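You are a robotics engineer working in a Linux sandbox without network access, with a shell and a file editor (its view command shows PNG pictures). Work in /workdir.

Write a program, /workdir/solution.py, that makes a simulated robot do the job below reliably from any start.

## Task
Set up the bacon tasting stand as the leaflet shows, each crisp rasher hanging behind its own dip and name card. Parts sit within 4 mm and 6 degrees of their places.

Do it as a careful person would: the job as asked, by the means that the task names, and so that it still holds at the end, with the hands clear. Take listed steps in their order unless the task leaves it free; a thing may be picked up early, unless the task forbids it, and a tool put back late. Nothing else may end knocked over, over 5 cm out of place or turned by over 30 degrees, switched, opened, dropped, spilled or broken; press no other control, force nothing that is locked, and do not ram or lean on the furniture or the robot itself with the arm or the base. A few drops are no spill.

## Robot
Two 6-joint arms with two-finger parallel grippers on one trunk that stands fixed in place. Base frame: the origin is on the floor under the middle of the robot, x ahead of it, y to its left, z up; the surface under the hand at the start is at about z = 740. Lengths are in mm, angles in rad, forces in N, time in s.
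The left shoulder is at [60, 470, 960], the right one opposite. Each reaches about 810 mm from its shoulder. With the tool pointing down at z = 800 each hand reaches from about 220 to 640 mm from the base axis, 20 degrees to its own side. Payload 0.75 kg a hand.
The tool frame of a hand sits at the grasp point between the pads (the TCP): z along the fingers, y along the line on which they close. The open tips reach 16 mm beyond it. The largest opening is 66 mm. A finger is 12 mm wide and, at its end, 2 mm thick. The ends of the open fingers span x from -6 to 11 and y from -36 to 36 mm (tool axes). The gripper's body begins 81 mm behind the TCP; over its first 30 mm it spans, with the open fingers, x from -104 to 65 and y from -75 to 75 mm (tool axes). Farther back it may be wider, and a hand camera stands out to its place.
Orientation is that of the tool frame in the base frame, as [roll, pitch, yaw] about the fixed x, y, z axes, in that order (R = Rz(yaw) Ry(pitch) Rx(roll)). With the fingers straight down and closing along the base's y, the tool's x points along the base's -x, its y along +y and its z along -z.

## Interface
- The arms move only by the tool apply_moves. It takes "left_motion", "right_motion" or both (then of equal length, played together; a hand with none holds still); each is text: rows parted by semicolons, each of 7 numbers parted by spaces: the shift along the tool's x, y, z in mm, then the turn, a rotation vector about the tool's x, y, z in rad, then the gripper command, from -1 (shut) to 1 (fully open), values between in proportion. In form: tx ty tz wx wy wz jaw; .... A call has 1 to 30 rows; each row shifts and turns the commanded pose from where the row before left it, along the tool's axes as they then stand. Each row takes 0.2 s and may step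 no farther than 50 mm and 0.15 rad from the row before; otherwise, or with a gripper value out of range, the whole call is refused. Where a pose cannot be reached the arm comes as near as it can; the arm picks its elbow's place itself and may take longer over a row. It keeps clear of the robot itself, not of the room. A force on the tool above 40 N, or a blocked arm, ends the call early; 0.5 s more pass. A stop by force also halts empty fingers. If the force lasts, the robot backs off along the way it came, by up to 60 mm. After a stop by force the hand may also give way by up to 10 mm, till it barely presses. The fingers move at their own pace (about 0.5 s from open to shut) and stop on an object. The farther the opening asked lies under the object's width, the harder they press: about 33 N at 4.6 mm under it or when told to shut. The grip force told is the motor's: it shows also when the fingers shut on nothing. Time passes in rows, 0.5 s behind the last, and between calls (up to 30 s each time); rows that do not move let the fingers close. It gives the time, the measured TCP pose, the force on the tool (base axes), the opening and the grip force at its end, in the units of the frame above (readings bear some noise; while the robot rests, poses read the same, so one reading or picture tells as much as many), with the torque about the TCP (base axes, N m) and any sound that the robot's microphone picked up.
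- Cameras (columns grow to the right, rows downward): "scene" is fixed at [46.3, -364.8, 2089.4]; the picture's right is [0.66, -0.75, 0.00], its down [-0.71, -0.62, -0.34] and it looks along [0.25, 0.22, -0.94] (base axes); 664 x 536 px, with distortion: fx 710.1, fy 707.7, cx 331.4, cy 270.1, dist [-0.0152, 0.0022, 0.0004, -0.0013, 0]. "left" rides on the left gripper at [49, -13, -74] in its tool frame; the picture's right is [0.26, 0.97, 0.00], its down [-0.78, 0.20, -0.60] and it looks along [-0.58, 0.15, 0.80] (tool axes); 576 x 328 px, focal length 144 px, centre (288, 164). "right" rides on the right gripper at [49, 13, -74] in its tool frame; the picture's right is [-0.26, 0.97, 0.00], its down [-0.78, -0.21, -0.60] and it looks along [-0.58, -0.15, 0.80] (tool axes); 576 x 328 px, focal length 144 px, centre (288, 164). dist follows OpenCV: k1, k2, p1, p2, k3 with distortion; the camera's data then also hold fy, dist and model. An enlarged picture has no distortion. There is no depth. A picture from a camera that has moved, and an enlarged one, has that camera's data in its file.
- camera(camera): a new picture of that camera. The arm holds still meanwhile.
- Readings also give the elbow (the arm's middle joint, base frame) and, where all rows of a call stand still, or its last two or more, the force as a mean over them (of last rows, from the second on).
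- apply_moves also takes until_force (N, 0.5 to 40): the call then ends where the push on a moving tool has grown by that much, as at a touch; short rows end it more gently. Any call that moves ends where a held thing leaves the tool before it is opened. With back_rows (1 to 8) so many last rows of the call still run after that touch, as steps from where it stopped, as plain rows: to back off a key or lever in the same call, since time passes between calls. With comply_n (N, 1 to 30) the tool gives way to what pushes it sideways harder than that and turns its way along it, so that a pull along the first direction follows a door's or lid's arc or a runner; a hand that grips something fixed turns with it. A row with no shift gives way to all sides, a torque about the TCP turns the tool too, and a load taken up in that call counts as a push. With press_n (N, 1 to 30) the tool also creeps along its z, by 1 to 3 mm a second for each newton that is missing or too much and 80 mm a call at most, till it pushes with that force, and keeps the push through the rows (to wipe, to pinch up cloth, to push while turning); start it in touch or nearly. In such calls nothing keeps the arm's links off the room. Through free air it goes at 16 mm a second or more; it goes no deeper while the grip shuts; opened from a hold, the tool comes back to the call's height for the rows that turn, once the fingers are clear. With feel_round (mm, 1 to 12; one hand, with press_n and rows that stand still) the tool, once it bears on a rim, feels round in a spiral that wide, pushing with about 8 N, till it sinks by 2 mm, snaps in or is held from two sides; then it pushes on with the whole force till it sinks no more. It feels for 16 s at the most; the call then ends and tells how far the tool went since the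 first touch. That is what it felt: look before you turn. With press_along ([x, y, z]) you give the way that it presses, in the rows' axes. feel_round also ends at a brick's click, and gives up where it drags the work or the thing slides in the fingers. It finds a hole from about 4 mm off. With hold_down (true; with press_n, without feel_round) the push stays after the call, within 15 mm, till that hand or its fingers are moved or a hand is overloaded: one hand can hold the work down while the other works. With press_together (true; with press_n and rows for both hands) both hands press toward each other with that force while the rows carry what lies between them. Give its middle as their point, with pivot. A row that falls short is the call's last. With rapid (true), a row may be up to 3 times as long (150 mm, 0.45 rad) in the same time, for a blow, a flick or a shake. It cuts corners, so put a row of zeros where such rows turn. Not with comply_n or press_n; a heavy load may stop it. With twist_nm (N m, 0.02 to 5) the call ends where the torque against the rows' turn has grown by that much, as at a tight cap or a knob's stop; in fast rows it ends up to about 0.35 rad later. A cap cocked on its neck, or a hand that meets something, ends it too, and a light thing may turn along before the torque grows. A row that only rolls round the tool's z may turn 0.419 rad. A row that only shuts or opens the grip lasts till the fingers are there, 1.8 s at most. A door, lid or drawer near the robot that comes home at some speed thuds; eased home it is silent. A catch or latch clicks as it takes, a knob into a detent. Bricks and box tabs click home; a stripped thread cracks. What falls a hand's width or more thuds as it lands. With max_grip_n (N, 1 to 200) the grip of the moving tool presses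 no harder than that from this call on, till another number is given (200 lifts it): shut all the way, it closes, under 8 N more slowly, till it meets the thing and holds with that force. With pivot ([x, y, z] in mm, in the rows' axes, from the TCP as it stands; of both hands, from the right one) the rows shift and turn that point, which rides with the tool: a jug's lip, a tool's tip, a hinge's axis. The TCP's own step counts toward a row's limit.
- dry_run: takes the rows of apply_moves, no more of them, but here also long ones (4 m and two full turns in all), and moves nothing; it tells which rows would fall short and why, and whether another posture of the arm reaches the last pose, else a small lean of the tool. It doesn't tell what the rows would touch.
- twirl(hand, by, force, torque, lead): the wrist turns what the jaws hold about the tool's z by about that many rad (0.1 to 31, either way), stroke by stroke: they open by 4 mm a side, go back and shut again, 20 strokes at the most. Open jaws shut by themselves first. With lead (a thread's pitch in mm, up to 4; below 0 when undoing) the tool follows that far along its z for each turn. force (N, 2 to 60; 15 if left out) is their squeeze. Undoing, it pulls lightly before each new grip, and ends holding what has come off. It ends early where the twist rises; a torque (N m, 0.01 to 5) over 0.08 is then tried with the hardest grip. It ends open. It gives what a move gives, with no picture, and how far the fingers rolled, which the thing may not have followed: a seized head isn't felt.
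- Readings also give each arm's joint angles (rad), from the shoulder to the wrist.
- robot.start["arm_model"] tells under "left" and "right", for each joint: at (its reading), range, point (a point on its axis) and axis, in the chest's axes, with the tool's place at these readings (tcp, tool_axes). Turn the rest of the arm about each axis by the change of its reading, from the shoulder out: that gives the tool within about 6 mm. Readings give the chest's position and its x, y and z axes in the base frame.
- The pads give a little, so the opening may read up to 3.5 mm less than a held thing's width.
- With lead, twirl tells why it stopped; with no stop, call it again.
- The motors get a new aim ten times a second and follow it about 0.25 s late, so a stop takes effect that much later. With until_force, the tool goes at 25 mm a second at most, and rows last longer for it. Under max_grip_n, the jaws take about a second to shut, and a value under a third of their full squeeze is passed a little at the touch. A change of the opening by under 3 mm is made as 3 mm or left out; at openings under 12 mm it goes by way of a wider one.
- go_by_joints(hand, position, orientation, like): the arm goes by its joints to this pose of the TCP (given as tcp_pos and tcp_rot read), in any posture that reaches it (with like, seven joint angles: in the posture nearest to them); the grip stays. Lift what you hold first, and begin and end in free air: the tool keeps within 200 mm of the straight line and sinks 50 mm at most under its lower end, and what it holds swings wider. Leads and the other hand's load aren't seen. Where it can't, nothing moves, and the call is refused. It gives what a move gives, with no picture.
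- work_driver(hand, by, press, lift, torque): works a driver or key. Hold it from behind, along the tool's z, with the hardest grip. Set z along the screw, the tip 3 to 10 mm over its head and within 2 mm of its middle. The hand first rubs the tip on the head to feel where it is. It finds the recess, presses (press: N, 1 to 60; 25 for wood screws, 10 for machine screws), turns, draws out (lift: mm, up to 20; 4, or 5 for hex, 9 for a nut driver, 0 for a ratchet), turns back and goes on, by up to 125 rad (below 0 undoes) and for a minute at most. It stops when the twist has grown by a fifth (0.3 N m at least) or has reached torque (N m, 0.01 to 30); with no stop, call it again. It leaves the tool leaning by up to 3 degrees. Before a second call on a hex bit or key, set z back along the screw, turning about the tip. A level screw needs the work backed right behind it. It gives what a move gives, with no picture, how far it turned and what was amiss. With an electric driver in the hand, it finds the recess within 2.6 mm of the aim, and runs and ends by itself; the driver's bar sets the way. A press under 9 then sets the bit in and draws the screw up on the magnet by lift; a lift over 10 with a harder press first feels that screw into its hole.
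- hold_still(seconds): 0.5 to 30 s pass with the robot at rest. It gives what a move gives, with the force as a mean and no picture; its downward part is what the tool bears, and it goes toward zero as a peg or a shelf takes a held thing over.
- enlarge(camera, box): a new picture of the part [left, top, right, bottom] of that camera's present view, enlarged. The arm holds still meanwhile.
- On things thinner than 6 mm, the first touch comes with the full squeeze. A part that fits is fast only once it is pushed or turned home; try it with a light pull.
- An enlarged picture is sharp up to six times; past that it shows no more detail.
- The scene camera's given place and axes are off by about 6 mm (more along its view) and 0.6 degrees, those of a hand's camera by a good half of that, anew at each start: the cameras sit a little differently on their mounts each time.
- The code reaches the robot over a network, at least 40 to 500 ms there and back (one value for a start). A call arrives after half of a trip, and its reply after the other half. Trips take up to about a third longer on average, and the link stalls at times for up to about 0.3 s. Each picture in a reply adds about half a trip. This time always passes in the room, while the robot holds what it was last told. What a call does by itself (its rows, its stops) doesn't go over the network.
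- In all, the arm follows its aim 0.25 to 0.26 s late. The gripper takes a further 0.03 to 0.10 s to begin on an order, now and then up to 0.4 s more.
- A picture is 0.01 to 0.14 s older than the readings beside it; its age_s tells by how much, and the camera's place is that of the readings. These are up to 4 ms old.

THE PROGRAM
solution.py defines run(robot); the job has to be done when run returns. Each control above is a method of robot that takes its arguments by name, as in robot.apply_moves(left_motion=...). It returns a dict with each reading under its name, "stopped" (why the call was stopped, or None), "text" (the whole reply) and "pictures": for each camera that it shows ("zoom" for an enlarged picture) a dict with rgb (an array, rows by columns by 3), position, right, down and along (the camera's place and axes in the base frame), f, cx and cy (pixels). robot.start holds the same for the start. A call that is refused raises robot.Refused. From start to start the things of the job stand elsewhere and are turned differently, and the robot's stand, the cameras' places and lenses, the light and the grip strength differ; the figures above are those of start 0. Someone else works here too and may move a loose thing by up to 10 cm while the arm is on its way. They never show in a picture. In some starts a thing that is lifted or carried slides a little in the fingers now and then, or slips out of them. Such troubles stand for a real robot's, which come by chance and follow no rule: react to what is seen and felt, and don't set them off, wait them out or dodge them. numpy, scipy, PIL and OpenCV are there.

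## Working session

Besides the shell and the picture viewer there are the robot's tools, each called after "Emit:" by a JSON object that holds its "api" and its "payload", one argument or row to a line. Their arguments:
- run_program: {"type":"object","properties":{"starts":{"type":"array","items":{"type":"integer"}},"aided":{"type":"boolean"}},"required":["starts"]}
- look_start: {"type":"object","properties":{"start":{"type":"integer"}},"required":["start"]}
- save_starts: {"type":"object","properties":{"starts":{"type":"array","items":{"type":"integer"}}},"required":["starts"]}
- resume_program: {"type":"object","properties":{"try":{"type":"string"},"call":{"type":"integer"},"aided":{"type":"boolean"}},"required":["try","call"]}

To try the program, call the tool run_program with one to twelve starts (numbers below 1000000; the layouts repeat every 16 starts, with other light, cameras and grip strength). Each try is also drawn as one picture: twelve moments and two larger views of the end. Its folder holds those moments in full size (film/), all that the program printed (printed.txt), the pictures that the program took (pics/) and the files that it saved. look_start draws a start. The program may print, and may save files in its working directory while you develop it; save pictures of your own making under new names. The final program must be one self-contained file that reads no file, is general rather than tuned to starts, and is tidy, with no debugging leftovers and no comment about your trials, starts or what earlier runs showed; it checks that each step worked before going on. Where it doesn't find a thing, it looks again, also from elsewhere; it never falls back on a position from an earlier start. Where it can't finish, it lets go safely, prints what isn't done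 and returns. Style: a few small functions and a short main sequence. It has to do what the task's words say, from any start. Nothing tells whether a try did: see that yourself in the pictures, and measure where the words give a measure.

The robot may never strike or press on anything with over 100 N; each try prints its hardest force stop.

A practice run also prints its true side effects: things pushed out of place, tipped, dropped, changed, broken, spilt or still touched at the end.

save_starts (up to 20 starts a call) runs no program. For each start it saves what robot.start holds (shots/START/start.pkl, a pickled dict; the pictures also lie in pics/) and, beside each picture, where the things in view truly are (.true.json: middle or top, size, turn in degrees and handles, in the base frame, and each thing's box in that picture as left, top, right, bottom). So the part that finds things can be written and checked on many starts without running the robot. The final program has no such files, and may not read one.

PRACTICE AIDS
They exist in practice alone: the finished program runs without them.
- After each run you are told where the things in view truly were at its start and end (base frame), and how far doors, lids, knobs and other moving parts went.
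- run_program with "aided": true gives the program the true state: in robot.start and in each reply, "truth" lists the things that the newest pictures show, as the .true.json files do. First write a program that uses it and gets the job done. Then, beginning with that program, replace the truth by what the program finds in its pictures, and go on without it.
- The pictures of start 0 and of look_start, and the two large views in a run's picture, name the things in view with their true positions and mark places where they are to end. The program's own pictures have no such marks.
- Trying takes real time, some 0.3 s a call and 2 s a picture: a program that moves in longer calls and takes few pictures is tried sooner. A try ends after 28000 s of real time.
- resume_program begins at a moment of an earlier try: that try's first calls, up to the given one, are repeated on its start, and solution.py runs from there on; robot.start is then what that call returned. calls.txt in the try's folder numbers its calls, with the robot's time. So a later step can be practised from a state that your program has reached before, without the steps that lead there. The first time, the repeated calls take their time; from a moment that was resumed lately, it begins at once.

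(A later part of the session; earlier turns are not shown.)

```bash
cd /workdir; cat src/e_world.py src/f_travel.py
```

```text
# ---------------------------------------------------------------- the table and what is on it

TABLE_TOP = [('table', np.eye(4), box((100, -1200, 0), (1400, 1200, TABLE)))]
TRUNK = [('trunk', np.eye(4), box((-120, -600, 780), (181, 600, 843)))]
RAIL_Z = SOCKET_Z + SHOULDER
HANGING_Z, ALOFT = RAIL_Z + 14, (RAIL, RASHER)


class World:
    def __init__(self, robot):
        self.robot, self.arms = robot, [Arm(robot, 'left'), Arm(robot, 'right')]
        self.scene_lens = robot.start['pictures']['scene']
        self.scene_pose = matrix_of(self.scene_lens)
        self.fixtures = [Thing(kind) for kind in (STAND, LEAFLET, HOLDER, BLOCK, RACK)]
        self.stand, self.leaflet, holder, block, rack = self.fixtures
        self.rail = Thing(RAIL, goal=at(0, SOCKET_Y, RAIL_Z))
        cups, cards, rashers = ([Thing(kind, flavour, at(x, y, z)) for flavour, x in COLUMNS.items()] for kind, y, z in
                                ((CUP, WELL_Y, WELL_Z), (CARD, SLOT_Y, BOARD), (RASHER, SOCKET_Y, HANGING_Z)))
        self.posts = posts = [Thing(POST, label, at(x, SOCKET_Y, SOCKET_Z)) for label, x in zip(('first', 'second'), SOCKETS)]
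        self.steps = [cups, cards, posts, [self.rail], rashers]
        self.joined = {RAIL: posts + rashers, RASHER: [self.rail]}
        self.parts = sum(self.steps, [])
        self.things = self.fixtures + self.parts
        self.stores = {CARD: [(holder, at(0, y, 12)) for y in HOLDER_SLOTS], POST: [(block, at(x, 0, 4)) for x in (-27, 27)],
                       RASHER: [(rack, at(x, 0, 116)) for x in (-93, -31, 31, 93)]}
        for step in (cards, posts, rashers):
            for part, seat in zip(step, self.stores[step[0].kind]):
                self.rest(part, *seat)
                part.lost = step is not posts

    def bodies(self, *but):
        return TRUNK + [body for thing in self.things if thing.known and thing not in but for body in thing.bodies()]

    def obstacles(self, *but):
        return Bodies(self.bodies(*but) + TABLE_TOP)

    def neighbours(self, part, support):
        """What a part must keep clear of as it leaves a seat on this support."""
        return Bodies(self.bodies(part, support, *self.joined.get(part.kind, [])))

    def riders(self, thing):
        """The parts that a thing bears, each with its pose on it."""
        return [(part, inv(thing.T) @ part.T) for part in self.parts if part.support is thing]

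    def shift(self, thing, T):
        """Gives a thing a new pose; what it bears goes along."""
        for part, seat in self.riders(thing):
            self.shift(part, T @ seat)
        thing.T = T

    def rest(self, thing, support, seat):
        """Notes that a thing is in this seat."""
        thing.support, thing.seat, thing.lost = support, seat if support else levelled(seat), False
        self.shift(thing, thing.home)

    def free_seats(self, kind):
        """The places that are made for this kind of part and hold none, each as (support, seat)."""
        ready = kind is not RASHER or self.is_placed(self.rail)
        parts = [part for part in self.parts if part.kind is kind]
        seats = [(self.stand, part.goal) for part in parts if ready] + self.stores.get(kind, [])
        seats += [(part.support, part.seat) for part in parts if part.lost and part.support is self.stand]
        return [(support, seat) for support, seat in seats if support.known and not any(
            part.known and norm((part.T - support.T @ seat)[:3, 3]) < 20 for part in parts)]

    def offset(self, part):
        """The part's pose as seen from its place."""
        return inv(self.stand.T @ part.goal) @ part.T

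    def is_placed(self, part, within=None):
        """Whether a part is in its place; what hangs aloft has more leeway unless a bound is given."""
        off, within = self.offset(part), within or (10 if part.kind in ALOFT else 4)
        square = lean_of(off) < 4.5 * DEG and (not part.kind.period or abs(np.sin(yaw_of(off))) < 5 * DEG)
        return part.known and part.support is self.stand and norm(off[:2, 3]) < within and abs(off[2, 3]) < 3 and square

    def look(self, arm, points=None):
        picture = arm.snap(points)
        return View(picture, arm.tool @ arm.mount, fingers(arm.tool, arm.gap), self.bodies())

    def zoom(self, points):
        """The scene camera's view, enlarged about the points."""
        return View(enlarge(self.robot, 'scene', View(self.scene_lens, self.scene_pose), points), self.scene_pose, bodies=self.bodies())

    def overview(self):
        """The scene camera's view, put together from four enlarged quarters."""
        height, width = self.scene_lens['rgb'].shape[:2]
        rgb, first = np.zeros((2 * height, 2 * width, 3), np.uint8), None
        for x, y in grid((0, width), (0, height)).astype(int).tolist():
            tile = self.robot.enlarge(camera='scene', box=[x // 2, y // 2, (x + width) // 2, (y + height) // 2])['pictures']['zoom']
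            first = first or tile
            s = first['f'] / tile['f']
            shift = [first[c] - .5 - s * (tile[c] - .5) - corner for c, corner in (('cx', x), ('cy', y))]
            rgb[y:y + height, x:x + width] = cv2.warpAffine(tile['rgb'], np.c_[s * np.eye(2), shift], (width, height),
                                                            flags=cv2.INTER_CUBIC, borderMode=cv2.BORDER_REPLICATE)
        return View(dict(first, rgb=rgb), self.scene_pose, bodies=self.bodies())


def discord(view, thing, T):
    """How far the colour at pose T is from that of the thing's flavour."""
    return norm(view.tint(thing, T) - thing.kind.palette[thing.label]) if thing.kind.palette else 0.0


def in_view(view, thing):
    return len(view.edges(thing, thing.home)) > 0.4 * len(thing.kind.seen_from(view.T[:3, 3], thing.home))


def recheck(world, view, thing):
    """Renews the pose of a thing on the table if its place is in view; it is lost if it is not there."""
    if in_view(view, thing):
        found = fit([view], thing, thing.home, RESTING, 4)
        if found.share > 0.5 and norm((found.T - thing.home)[:2, 3]) < 6 and discord(view, thing, found.T) < 0.35:
            world.rest(thing, None, found.T)
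        else:
            thing.lost = True


def appraise(world, view, thing, T):
    """Fits a thing on the table and then what it bears; the share is for them all."""
    riders = world.riders(thing)
    view.bodies = Bodies(view.hands + world.bodies() + [body for part, seat in riders for body in part.bodies(T @ seat)])
    found = fit([view], thing, T, RESTING, 4)
    borne = [fit([view], Thing(part.kind), found.T @ seat, ASTRAY, 3).share for part, seat in riders]
    return replace(found, share=(2 * found.share + np.mean(borne or found.share)) / 3)


def spot(world, view, things):
    """Looks in a view for lost things of one kind, in the seats for them and on the table."""
    first, kind, finds = things[0], things[0].kind, []
    view.bodies = Bodies(view.hands + world.bodies())
    tries = [(fit([view], Thing(kind), support.T @ seat, ASTRAY, 3), support, seat) for support, seat in world.free_seats(kind)]
    if kind.sketch:
        for T in on_table(view, kind.sketched(world.riders(first)), Bodies(world.bodies()), 6 + 2 * len(things)):
            found = appraise(world, view, first, nearby(view, kind.sketched(), T, 5 * kind.sketch[0]))
            tries.append((found, None, found.T))
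    for found, support, seat in sorted(tries, key=lambda tried: -tried[0].share):
        if found.share > (0.52 if kind.sketch else 0.35) and all(norm((found.T - find[0])[:3, 3]) > 20 for find in finds):
            finds.append((found.T, support, seat))
    finds = finds[:None if kind.palette else len(things)]
    costs = np.array([[discord(view, thing, T) + 0.1 * (support is not thing.support) for T, support, _ in finds] for thing in things])
    for i, j in zip(*linear_sum_assignment(np.minimum(costs, 0.4))):
        if costs[i, j] < 0.4:
            world.rest(things[i], *finds[j][1:])


def survey(world, view, things):
    """Checks that what stood on the table is still there, and looks for what is lost."""
    for thing in things:
        if thing.known and not thing.support:
            recheck(world, view, thing)
    for kind in dict.fromkeys(thing.kind for thing in things):
        wanted = [thing for thing in things if thing.kind is kind and thing.lost]
        if wanted:
            spot(world, view, wanted)


# ---------------------------------------------------------------- getting about

CRUISE = TABLE + 240


def raised(arm, T, z):
    return arm.within_reach(at(0, 0, z - T[2, 3]) @ T) if z > T[2, 3] else T


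def room(arm, T, obstacles):
    """The gap between the obstacles and the arm, with what it holds, at tool pose T."""
    return Bodies(arm.bodies(T, max(arm.opening, arm.gap)) + (arm.load.bodies(T @ arm.held) if arm.load else [])).gap(obstacles)


def beside(world, arm, T, shifts, towards=None):
    """The pose moved sideways by the first of these shifts that is in reach and clear, or by the one towards a thing."""
    poses = [arm.within_reach(T @ at(0, -arm.sign * shift)) for shift in shifts]
    poses.sort(key=lambda U: norm((U - towards.T)[:2, 3]) if towards else 0)
    return next((U for U in poses if arm.strain(U) < 0.05 and room(arm, U, world.obstacles(arm.load)) > 6), T)


def route(world, arm, goal):
    """The lowest safe way to a pose: up, round the shoulder and down. An empty hand keeps above all parts."""
    obstacles, start = world.obstacles(arm.load), arm.tool
    lowest = min(start[2, 3], goal[2, 3]) + 8 if arm.load else CRUISE
    for z in np.arange(lowest, 1160, 12):
        up, over = raised(arm, start, z), raised(arm, goal, z)
        arc = arm.arc(up, over)
        if all(room(arm, T, obstacles) > min(22, norm((T - start)[:3, 3]) / 3, norm((T - goal)[:3, 3]) / 3) and arm.strain(T) < 0.12 for T in arc):
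            return line(start, up, 25) + arc + line(over, goal, 25)
    raise Trouble('the %s arm has no free way' % arm.side)


def park(world, arm):
    if norm((arm.tool - arm.parked)[:3, 3]) > 60:
        arm.follow(route(world, arm, arm.parked))


def travel(world, arm, goal):
    for other in world.arms:
        if other is not arm:
            park(world, other)
    arm.follow(route(world, arm, goal))


def stand_back(world):
    for arm in world.arms:
        park(world, arm)


def clear_view(world):
    stand_back(world)
    return world.overview()


def look_round(world, things):
    """Surveys with the scene camera, and with the hands' cameras while something is missing."""
    survey(world, clear_view(world), things)
    for swing, arm in itertools.product((0.1, 0.5, 0.9), world.arms):
        if not all(thing.known for thing in things):
            travel(world, arm, arm.unpolar([-arm.sign * swing, 330, 70, 0, 0, -0.3]))
            survey(world, world.look(arm), [thing for thing in things if not thing.known])


# ---------------------------------------------------------------- calibration

LOOSE = (5, 5, 5, 30, 30, 30)
STAND_HALVES = [grid((0, x), (-95, 95), (0, 36)) for x in (-200, 200)]


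def viewpoints(world, arm, count=8):
    """Poses from which the hand's camera sees the stand well, as unlike one another as can be; the highest first."""
    swing, obstacles, good = arm.polar(world.stand.T)[0], world.obstacles(), []
    view, rim = View(arm.lens, arm.mount, fingers(np.eye(4), 66)), carry(world.stand.T, STAND_FACE[:, :3])
    for p in np.random.default_rng(0).uniform([swing - .5, 260, -100, -1.4, -.5, -.7], [swing + .5, 680, 40, 1.4, .5, .3], (1500, 6)):
        T = arm.unpolar(p)
        if arm.strain(T) < -0.1:
            good.append((view.shows(carry(inv(T), rim)).mean() / norm((T @ arm.mount - world.stand.T)[:3, 3]) ** 1.5, T, arm.angles_at(T)))
    good = [found for found in sorted(good, key=lambda found: -found[0])[:len(good) // 3] if Bodies(arm.bodies(found[1], 66)).gap(obstacles) > 40]
    picks = sorted(good, key=lambda found: -found[1][2, 3])[:1]
    while 0 < len(picks) < count:
        picks.append(max(good, key=lambda found: min(norm(found[2] - pick[2]) for pick in picks)))
    return [T for _, T, _ in picks]


def lock_on(view, stand):
    """The stand's pose in a view from a camera that may be aimed some degrees amiss."""
    found = fit([view], stand, stand.T, LOOSE, 8)
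    if found.share < 0.8:
        poses = [view.T @ pose(turn(aim)) @ inv(view.T) @ stand.T for aim in grid(*[spread(6, 3) * DEG] * 3)]
        likely = search(view, STAND, poses, grid(spread(32, 4), spread(32, 4), [0]), 3)[:6]
        found = best_of([found] + [fit([view], stand, T, LOOSE, 10) for T in likely])
    return found.T


def sighting(views, thing, T, predict):
    """The weighted misfit of predict(x), a thing's pose from the camera, to what the views show; none if they show little."""
    hand = thing is GRIPPER
    found = fit(views, thing, T, (1, 1, 1, 5, 5, 5) if hand else LOOSE, 1.5 if hand else 4)
    doubt = inv(found.certainty + 1e-6 * np.eye(6)) + np.diag(np.repeat([.5 * DEG, .2] if hand else [.1 * DEG, .4], 3)) ** 2
    back, weight = inv(found.T) @ views[0].T, inv(np.linalg.cholesky(doubt))
    return [lambda x: weight @ untwist(back @ predict(x))] * int(found.share > (0.8 if hand else 0.6))


class Calibration:
    """Fits the stand's pose and the errors of the cameras and arms to looks at the stand and the fingers."""
    DOUBT = np.r_[.02, 15, 15, [.01] * 3, 6, 6, 10, np.tile(np.repeat([.03, .03, .006, 4, .007, 2.5], 3), 2)]

    def __init__(self, world, scene):
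        self.world, self.scene, self.rough, self.x = world, scene, levelled(world.stand.T), 0 * self.DOUBT
        self.misfits = sighting([scene], world.stand, world.stand.T, lambda x: inv(scene.T @ twist(x[3:9])) @ self.stand(x))

    def stand(self, x):
        return self.rough @ at(x[1], x[2], 0, x[0])

    def build(self, arm, x):
        """An arm's joint zeros, camera mount and footing."""
        zeros, mount, footing = x[9:].reshape(2, 3, 6)[self.world.arms.index(arm)]
        return zeros, arm.given_mount @ twist(mount), at(*arm.shoulder) @ twist(footing)

    def see_fingers(self, arm):
        view = self.world.look(arm, carry(arm.tool, grid((-20, 20), (-55, 55), (-20, 20))))
        T = search(view, GRIPPER.kind, [arm.tool], grid(*[spread(12, 1.3)] * 3), 1)[0]
        return self.take_in(sighting([view], GRIPPER, T, lambda x: inv(self.build(arm, x)[1])))

    def see_stand(self, arm):
        T = lock_on(self.world.look(arm), self.world.stand)
        views, q = [self.world.look(arm, carry(T, half)) for half in STAND_HALVES], arm.q

        def predict(x):
            zeros, mount, footing = self.build(arm, x)
            return inv(footing @ forward(q + zeros) @ mount) @ self.stand(x)
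        return self.take_in(sighting(views, self.world.stand, T, predict))

    def take_in(self, misfits, loss='soft_l1', rounds=4):
        self.misfits += misfits
        self.x = least_squares(lambda x: np.concatenate([x / self.DOUBT] + [misfit(x) for misfit in self.misfits]), self.x,
                               x_scale=self.DOUBT, loss=loss, f_scale=2, max_nfev=rounds).x
        self.world.rest(self.world.stand, None, self.stand(self.x))
        self.world.scene_pose = self.scene.T @ twist(self.x[3:9])
        for arm in self.world.arms:
            arm.zeros, arm.mount, arm.footing = self.build(arm, self.x)
        return len(misfits)


def calibrate(world):
    calibration = Calibration(world, clear_view(world))
    for arm in world.arms:
        fingers_seen, stands_seen = calibration.see_fingers(arm), 0
        for T in viewpoints(world, arm):
            travel(world, arm, T)
            fingers_seen += fingers_seen < 2 and calibration.see_fingers(arm)
            stands_seen += calibration.see_stand(arm)
        if stands_seen < 4:
            raise Trouble('the %s camera does not find the stand' % arm.side)
    calibration.take_in([], 'cauchy', 20)
    for thing in world.things[1:]:
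        if not thing.support:
            thing.seat = levelled(world.scene_pose @ inv(calibration.scene.T) @ thing.T)
            world.shift(thing, thing.seat)
```

```bash
cd /workdir; cat src/g_plan.py src/h_work.py
```

```text
# ---------------------------------------------------------------- planning

@dataclass
class Stance:
    """How an arm stands to a seat when it takes a part from it or puts one in."""
    arm: Arm
    support: Thing               # None for the table
    seat: np.ndarray             # on the support
    posture: np.ndarray          # the part's turn and lean in the seat
    grasp: np.ndarray            # the tool's pose on the part
    way: np.ndarray              # the shift that lifts the part clear
    corner: float                # the x of the corner that goes in first, or 0
    cost: float = 0

    @property
    def place(self):
        return self.support.T @ self.seat if self.support else self.seat

    @property
    def tool(self):
        return self.place @ self.posture @ self.grasp

    def above(self, height):
        """The tool's pose at this height on the way out."""
        return at(*self.way * height / self.way[2]) @ self.tool

    def entry(self, depth):
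        """The tool's poses that lead the part in, from over the mouth. Corner first, it slides up to its end stop and is then laid level."""
        if not self.corner:
            return [self.above(depth + 4), self.above(max(depth - 9, 0))]
        pivot, side = self.place @ self.posture @ at(self.corner), np.sign(self.corner)
        return [pivot @ pose(ry(side * pitch * DEG), (side * slide, 0, height)) @ inv(pivot) @ self.tool
                for slide, height, pitch in ((-4.5, depth + 4, 9), (-4.5, 1.5, 9), (3.5, 1.5, 9), (2.5, 1, 0))]


def hover(stance, part, extra=0):
    """The pose above the grasp at which the open fingers are clear of the part."""
    return raised(stance.arm, stance.tool, stance.place[2, 3] + part.kind.top + 20 + extra - TIP[2] * stance.tool[2, 2])


def clearance(stance, part, obstacles, neighbours):
    """The least room for the open hand on its way to the seat, and for the part on its way out."""
    T, bodies = stance.tool, stance.arm.bodies
    way_in = [T] + line(T, hover(stance, part), 40)
    room = min(Bodies(bodies(U, 66 if U is way_in[-1] else part.kind.opening)).gap(obstacles) for U in way_in)
    way_out = [stance.above(part.kind.lift / 2), stance.above(part.kind.lift), stance.entry(part.kind.depth)[1]]
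    for U in way_out if room > 0 else ():
        room = min(room, Bodies(bodies(U, part.kind.width)).gap(obstacles), Bodies(part.bodies(U @ inv(stance.grasp))).gap(neighbours))
    return room


def stances(arm, kind, support, seat, grasp, putting):
    """All stances within the arm's reach for one grasp, the easiest first."""
    (x, z, tilt), found = grasp, []
    G, pivot = at(x, 0, z) @ pose(ry(-tilt * DEG) @ DOWN) @ at(*-TIP), at(0, 0, min(z, 0) if putting else z)
    corners = {kind.corner * putting, -kind.corner * putting}
    for yaw, lean, slope, corner in grid(np.arange(0, 360, kind.period or 15) * DEG, kind.leans[putting], kind.slopes, corners):
        stance = Stance(arm, support, seat, at(yaw=yaw) @ pivot @ twist([lean * DEG, 0, 0, 0, 0, 0]) @ inv(pivot), G, None, corner)
        stance.way = rz(yaw_of(stance.place) + yaw) @ [slope, 0, 1] * kind.lift
        T = stance.tool
        strain = max(map(arm.strain, [T, stance.above(kind.lift)] + stance.entry(kind.depth)[:2 * bool(corner)]))
        if strain < 0:
            stance.cost = abs(tilt - kind.grasps[0][2]) / 30 + abs(lean) / 3 - 3 * slope + abs(arm.polar(T)[3]) / 2 + 8 * max(strain + .25, 0)
            found.append(stance)
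    return sorted(found, key=lambda stance: stance.cost)


class Planner:
    """Finds the legs, each a (take, put) of stances, that bring a part to a seat."""

    def __init__(self, world, part):
        self.world, self.part, self.obstacles, self.known = world, part, world.obstacles(part), {}

    def stance(self, arm, seat, grasp, putting):
        key = arm, seat[0], seat[1].tobytes(), grasp, putting
            best, neighbours = None, None
            for stance in stances(arm, self.part.kind, *seat, grasp, putting):
                if best and stance.cost > best.cost:
                    break
                neighbours = neighbours or self.world.neighbours(self.part, seat[0])
                room = clearance(stance, self.part, self.obstacles, neighbours)
                stance.cost += max(6 - room, 0) / 4
                if room > 1.2 and not (best and best.cost < stance.cost):
                    best = stance
            self.known[key] = best

    def leg(self, source, target):
        """The cheapest (cost, take, put) from one seat to another."""
        legs = [(np.inf, None, None)]
        for arm, grasp in itertools.product(self.world.arms, self.part.kind.grasps):
            take = self.stance(arm, source, grasp, False)
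            put = take and self.stance(arm, target, grasp, True)
            if put:
                legs.append((2 + take.cost + put.cost, take, put))
        return min(legs, key=lambda leg: leg[0])

    def stations(self):
        """Seats where the part may rest while the other hand comes, the most central first."""
        world, kind = self.world, self.part.kind
        spare = {CUP: [(None, at(x, y, TABLE)) for x, y in grid(np.arange(260, 560, 30), spread(150, 30))]
                 + [(world.stand, at(x, 50, BOARD)) for x in spread(120, 30)],
                 RAIL: [(None, at(x, y, TABLE, np.pi / 2)) for x, y in grid(np.arange(220, 400, 30), spread(100, 50))],
                 RASHER: [(world.stand, at(x, SOCKET_Y, HANGING_Z)) for x in spread(130, 20)]}.get(kind, [])
        found = []
        for support, seat in spare + world.free_seats(kind):
            T = support.T @ seat if support else seat
            if Bodies(self.part.bodies(T)).gap(world.neighbours(self.part, support)) > 10:
                found.append((max(norm(T[:2, 3] - arm.shoulder[:2]) for arm in world.arms), support, seat))
        return [(support, seat) for _, support, seat in sorted(found, key=lambda station: station[0])[:12]]

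    def first_leg(self):
        part = self.part
        source, target = (part.support, part.seat), (self.world.stand, part.goal)
        best = self.leg(source, target)
        for station in self.stations() if best[0] > 7 else []:
            onward = self.leg(station, target)[0]
            if onward < best[0]:
                cost, take, put = self.leg(source, station)
                best = min(best, (cost + onward, take, put), key=lambda leg: leg[0])
        if best[1] is None:
            raise Trouble('no hand can bring %s to its place' % part)
        return best[1:]


# ---------------------------------------------------------------- looking closely

def close_views(world, arm, part, *poses):
    """The hand camera's whole view, and an enlarged one of the part's lower end at these poses."""
    corners = part.kind.corners[part.kind.corners[:, 2] < 50]
    points = np.vstack([carry(T, corners) + shift for T in poses for shift in np.vstack([np.eye(3), -np.eye(3)]) * 12])
    return [world.look(arm), world.look(arm, points)]


def refit(world, views, thing, near):
    """Renews a thing's pose, best at the point near; it counts as in its seat unless it plainly is not. Tells whether it was seen."""
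    home = thing.home
    about = pose(home[:3, :3], near)
    found = fit(views, thing, home, thing.slack, 3, home if thing.support else about)
    if found.share < 0.8:
        if not thing.support:
            other = fit(views, thing, nearby(views[0], thing.kind, home, 12), RESTING, 3, about)
        elif thing.kind in ALOFT:
            other = best_of(fit(views, thing, home @ at(x, y), thing.slack, 3) for x, y in grid((-6, 0, 6), (-4, 0, 4)))
        else:
            other = best_of(fit(views, thing, home @ at(z=z), (3, 3, 2, 3, 3, 2), 5) for z in (0, 4))
        if other.share > (found.share if thing.slack is RESTING else max(found.share + 0.1, 0.7)):
            found, thing.seat = other, thing.seat if thing.support else levelled(other.T)
    seen = found.share > thing.kind.proof
    world.shift(thing, found.T if seen else home)
    return seen


def confirm(world, views, thing, near):
    """Refits a thing and what bears it; what is not there is lost."""
    if thing.support:
        confirm(world, views, thing.support, near)
    if not refit(world, views, thing, near):
        thing.lost = True
        raise Trouble('%s is not where it was' % thing)


def inspect(world, arm, part):
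    confirm(world, close_views(world, arm, part, part.T), part, part.T[:3, 3])


def check_hold(arm, views):
    """Finds how the part lies in the fingers: as it was taken, unless it has plainly slid."""
    part, about = arm.load, arm.tool @ at(*TIP)
    extent, tips = norm(carry(inv(about) @ part.T, part.kind.corners), axis=1).max(), (inv(part.T) @ about)[2, 3]

    def slid(drop, play):
        return fit(views, part, part.T @ at(z=-drop), (.6, play / extent / DEG, .5, play, .5, play), 2 + play, about)
    by_the_pin = part.kind is POST and arm.gap < 9
    found = slid(by_the_pin * (SHOULDER + 2 - tips), 1.1)
    if found.share < 0.8 and not by_the_pin:
        other = best_of(slid(drop, 4.5) for drop in np.arange(0, max(part.kind.top - tips, 1), 7))
        found = other if other.share > max(found.share + 0.12, 0.75) else found
    part.T, arm.held = found.T, inv(arm.tool) @ found.T


def review(world, parts, within):
    """Looks the parts over with the scene camera; gives those that seem not to be in their places."""
    stand_back(world)
    views = [world.zoom(carry(world.stand.home, half * [1, 1, 5])) for half in STAND_HALVES]
    world.shift(world.stand, fit(views, world.stand, world.stand.home, (.02, .02, .5, 2, 2, .2), 4).T)
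    unseen = [part for part in parts if part.known and any(in_view(view, part) for view in views)
              and not refit(world, views, part, part.home[:3, 3])]
    return [part for part in parts if part in unseen or not world.is_placed(part, within if part.kind in ALOFT else None)]


# ---------------------------------------------------------------- taking and putting

def lookout(world, stance, part):
    stance.arm.opening = 66
    return beside(world, stance.arm, hover(stance, part, part.kind.lookout), part.kind.asides[0])


def grasp(part, stance):
    """Closes the fingers on a part where it was last seen; gives the stance for that pose."""
    arm, kind, expected = stance.arm, part.kind, stance.place
    stance = replace(stance, support=None, seat=part.T)
    if norm((stance.place - expected)[:3, 3]) > 15 or arm.strain(stance.tool) > 0.05:
        raise Trouble('%s has moved' % part)
    arm.opening = kind.opening
    arm.move(hover(stance, part))
    arm.move(stance.tool)
    arm.settle(stance.tool, 1.5)
    offset = untwist(inv(stance.tool) @ arm.tool) * [0, 1, 0, 1, 0, 1]
    arm.grip(0, kind.force)
    if not 0.4 * kind.width < arm.gap < kind.width + 4:
        raise Trouble('the fingers did not close on %s' % part)
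    arm.load, arm.held, part.support = part, inv(stance.grasp @ twist(offset)), None
    return stance


def release(world, stance):
    arm, part = stance.arm, stance.arm.load
    arm.move(arm.tool, learn=False)
    arm.load = None
    world.rest(part, stance.support, stance.seat)
    arm.grip(part.kind.opening)
    arm.move(hover(stance, part))


def take(world, part, stance):
    arm = stance.arm
    travel(world, arm, lookout(world, stance, part))
    inspect(world, arm, part)
    if not world.is_placed(part):
        arm.origin = stance
        arm.move(grasp(part, stance).above(part.kind.lift), 6)


def insert(world, stance, nudge):
    """Aims the held part at its seat, a nudge beside it, and leads it in; tells whether it went in."""
    arm, part = stance.arm, stance.arm.load
    views = close_views(world, arm, part, part.T, stance.place)
    if part.kind is not RAIL:
        check_hold(arm, views)
    if stance.support:
        confirm(world, views, stance.support, stance.place[:3, 3])
    stance.grasp, aside = inv(arm.held), at(*nudge * arm.tool[:2, 0] / norm(arm.tool[:2, 0]))
    mouth, *inside = [aside @ T for T in stance.entry(part.kind.depth)]
    arm.follow(path([arm.tool, raised(arm, arm.tool, mouth[2, 3] + 4), at(z=4) @ mouth, mouth], 8))
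    arm.settle(mouth, 0.9, arm.held[:3, 3])
    arm.follow(path([arm.tool] + inside, 2.5), learn=False)
    if arm.miss(inside[-1], arm.held[:3, 3])[2] > 5.7:
        return False
    if part.kind.depth:
        arm.move(aside @ stance.above(-2.5), 4, learn=False)
    return arm.miss(stance.tool, arm.held[:3, 3])[2] < 5.7


def put(world, part, stance):
    arm, kind = stance.arm, part.kind
    stance.grasp = inv(arm.held)
    for nudge in (0, 0, 2.5, -2.5, 5, -5):
        travel(world, arm, beside(world, arm, stance.above(kind.lift), kind.asides[1], stance.support if kind is POST else None))
        if insert(world, stance, nudge):
            release(world, stance)
            arm.move(lookout(world, stance, part))
            return inspect(world, arm, part)
        arm.move(stance.above(kind.lift), 6)
    raise Trouble('%s does not go into its seat' % part)


def bring(world, part):
    """Brings a part to its place, by way of a resting place where one hand cannot."""
    for _ in range(3):
        if not part.known:
            raise Trouble('%s is not in sight' % part)
        source, target = Planner(world, part).first_leg()
        take(world, part, source)
        if source.arm.load:
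            put(world, part, target)
        if world.is_placed(part):
            return
    raise Trouble('%s does not stay in its place' % part)


def adjust(world, part):
    """Shifts a part that hangs a little off its place, without taking it off."""
    stance = Planner(world, part).first_leg()[0]
    arm = stance.arm
    travel(world, arm, lookout(world, stance, part))
    confirm(world, close_views(world, arm, part, part.T), world.stand, part.T[:3, 3])
    arm.origin = stance
    grasp(part, stance)
    stance.grasp = inv(arm.held)
    arm.move(stance.above(1.5), 4)
    arm.settle(stance.above(1.5), 0.7, arm.held[:3, 3])
    release(world, stance)


def let_go(world):
    """Frees the hands; what one holds goes back where it came from, or is set down there as well as may be."""
    for arm in world.arms:
        part = arm.load
        if part:
            try:
                if not all(thing.known for thing in world.fixtures):
                    look_round(world, world.fixtures)
                put(world, part, arm.origin)
            except Trouble as trouble:
                print(trouble)
        if arm.load:
            travel(world, arm, arm.origin.above(part.kind.lift))
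            arm.move(arm.origin.above(part.kind.depth / 2), 4, learn=False)
            release(world, arm.origin)
            part.lost = True
        if arm.opening == 0:
            arm.grip(min(arm.gap + 20, 66))


# ---------------------------------------------------------------- the job

def place_all(world, parts):
    """Sees to each part in turn; one that gives trouble waits till the others are done."""
    queue = list(parts)
    for _ in range(len(parts) + 6):
        part = queue.pop(0)
        try:
            askew = part.kind in ALOFT and world.is_placed(part) and not world.is_placed(part, 2)
            (adjust if askew else bring)(world, part)
        except Trouble as trouble:
            print(trouble)
            queue.append(part)
            let_go(world)
            look_round(world, world.things)
        if not queue:
            return
    raise Trouble('gave up on ' + ', '.join(map(str, queue)))


def do_step(world, step):
    """Places a step's parts, the farthest first, and then sets right whatever of the work so far seems amiss."""
    place_all(world, sorted(step, key=lambda part: -norm(world.offset(part)[:2, 3])))
    for within in (2.4, 2.8, 3.2):
        amiss = review(world, world.parts[:world.parts.index(step[-1]) + 1], within)
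        if not amiss:
            return
        place_all(world, amiss)
    stand_back(world)


def run(robot):
    world = World(robot)
    try:
        survey(world, clear_view(world), world.things)
        if not world.stand.known:
            raise Trouble('the stand is not in sight')
        calibrate(world)
        look_round(world, world.things)
        for step in world.steps:
            do_step(world, step)
    except Trouble as trouble:
        print(trouble)
    undone = [str(part) for part in world.parts if not world.is_placed(part, 4)]
    print('not done: ' + ', '.join(undone) if undone else 'the stand is set up')
```

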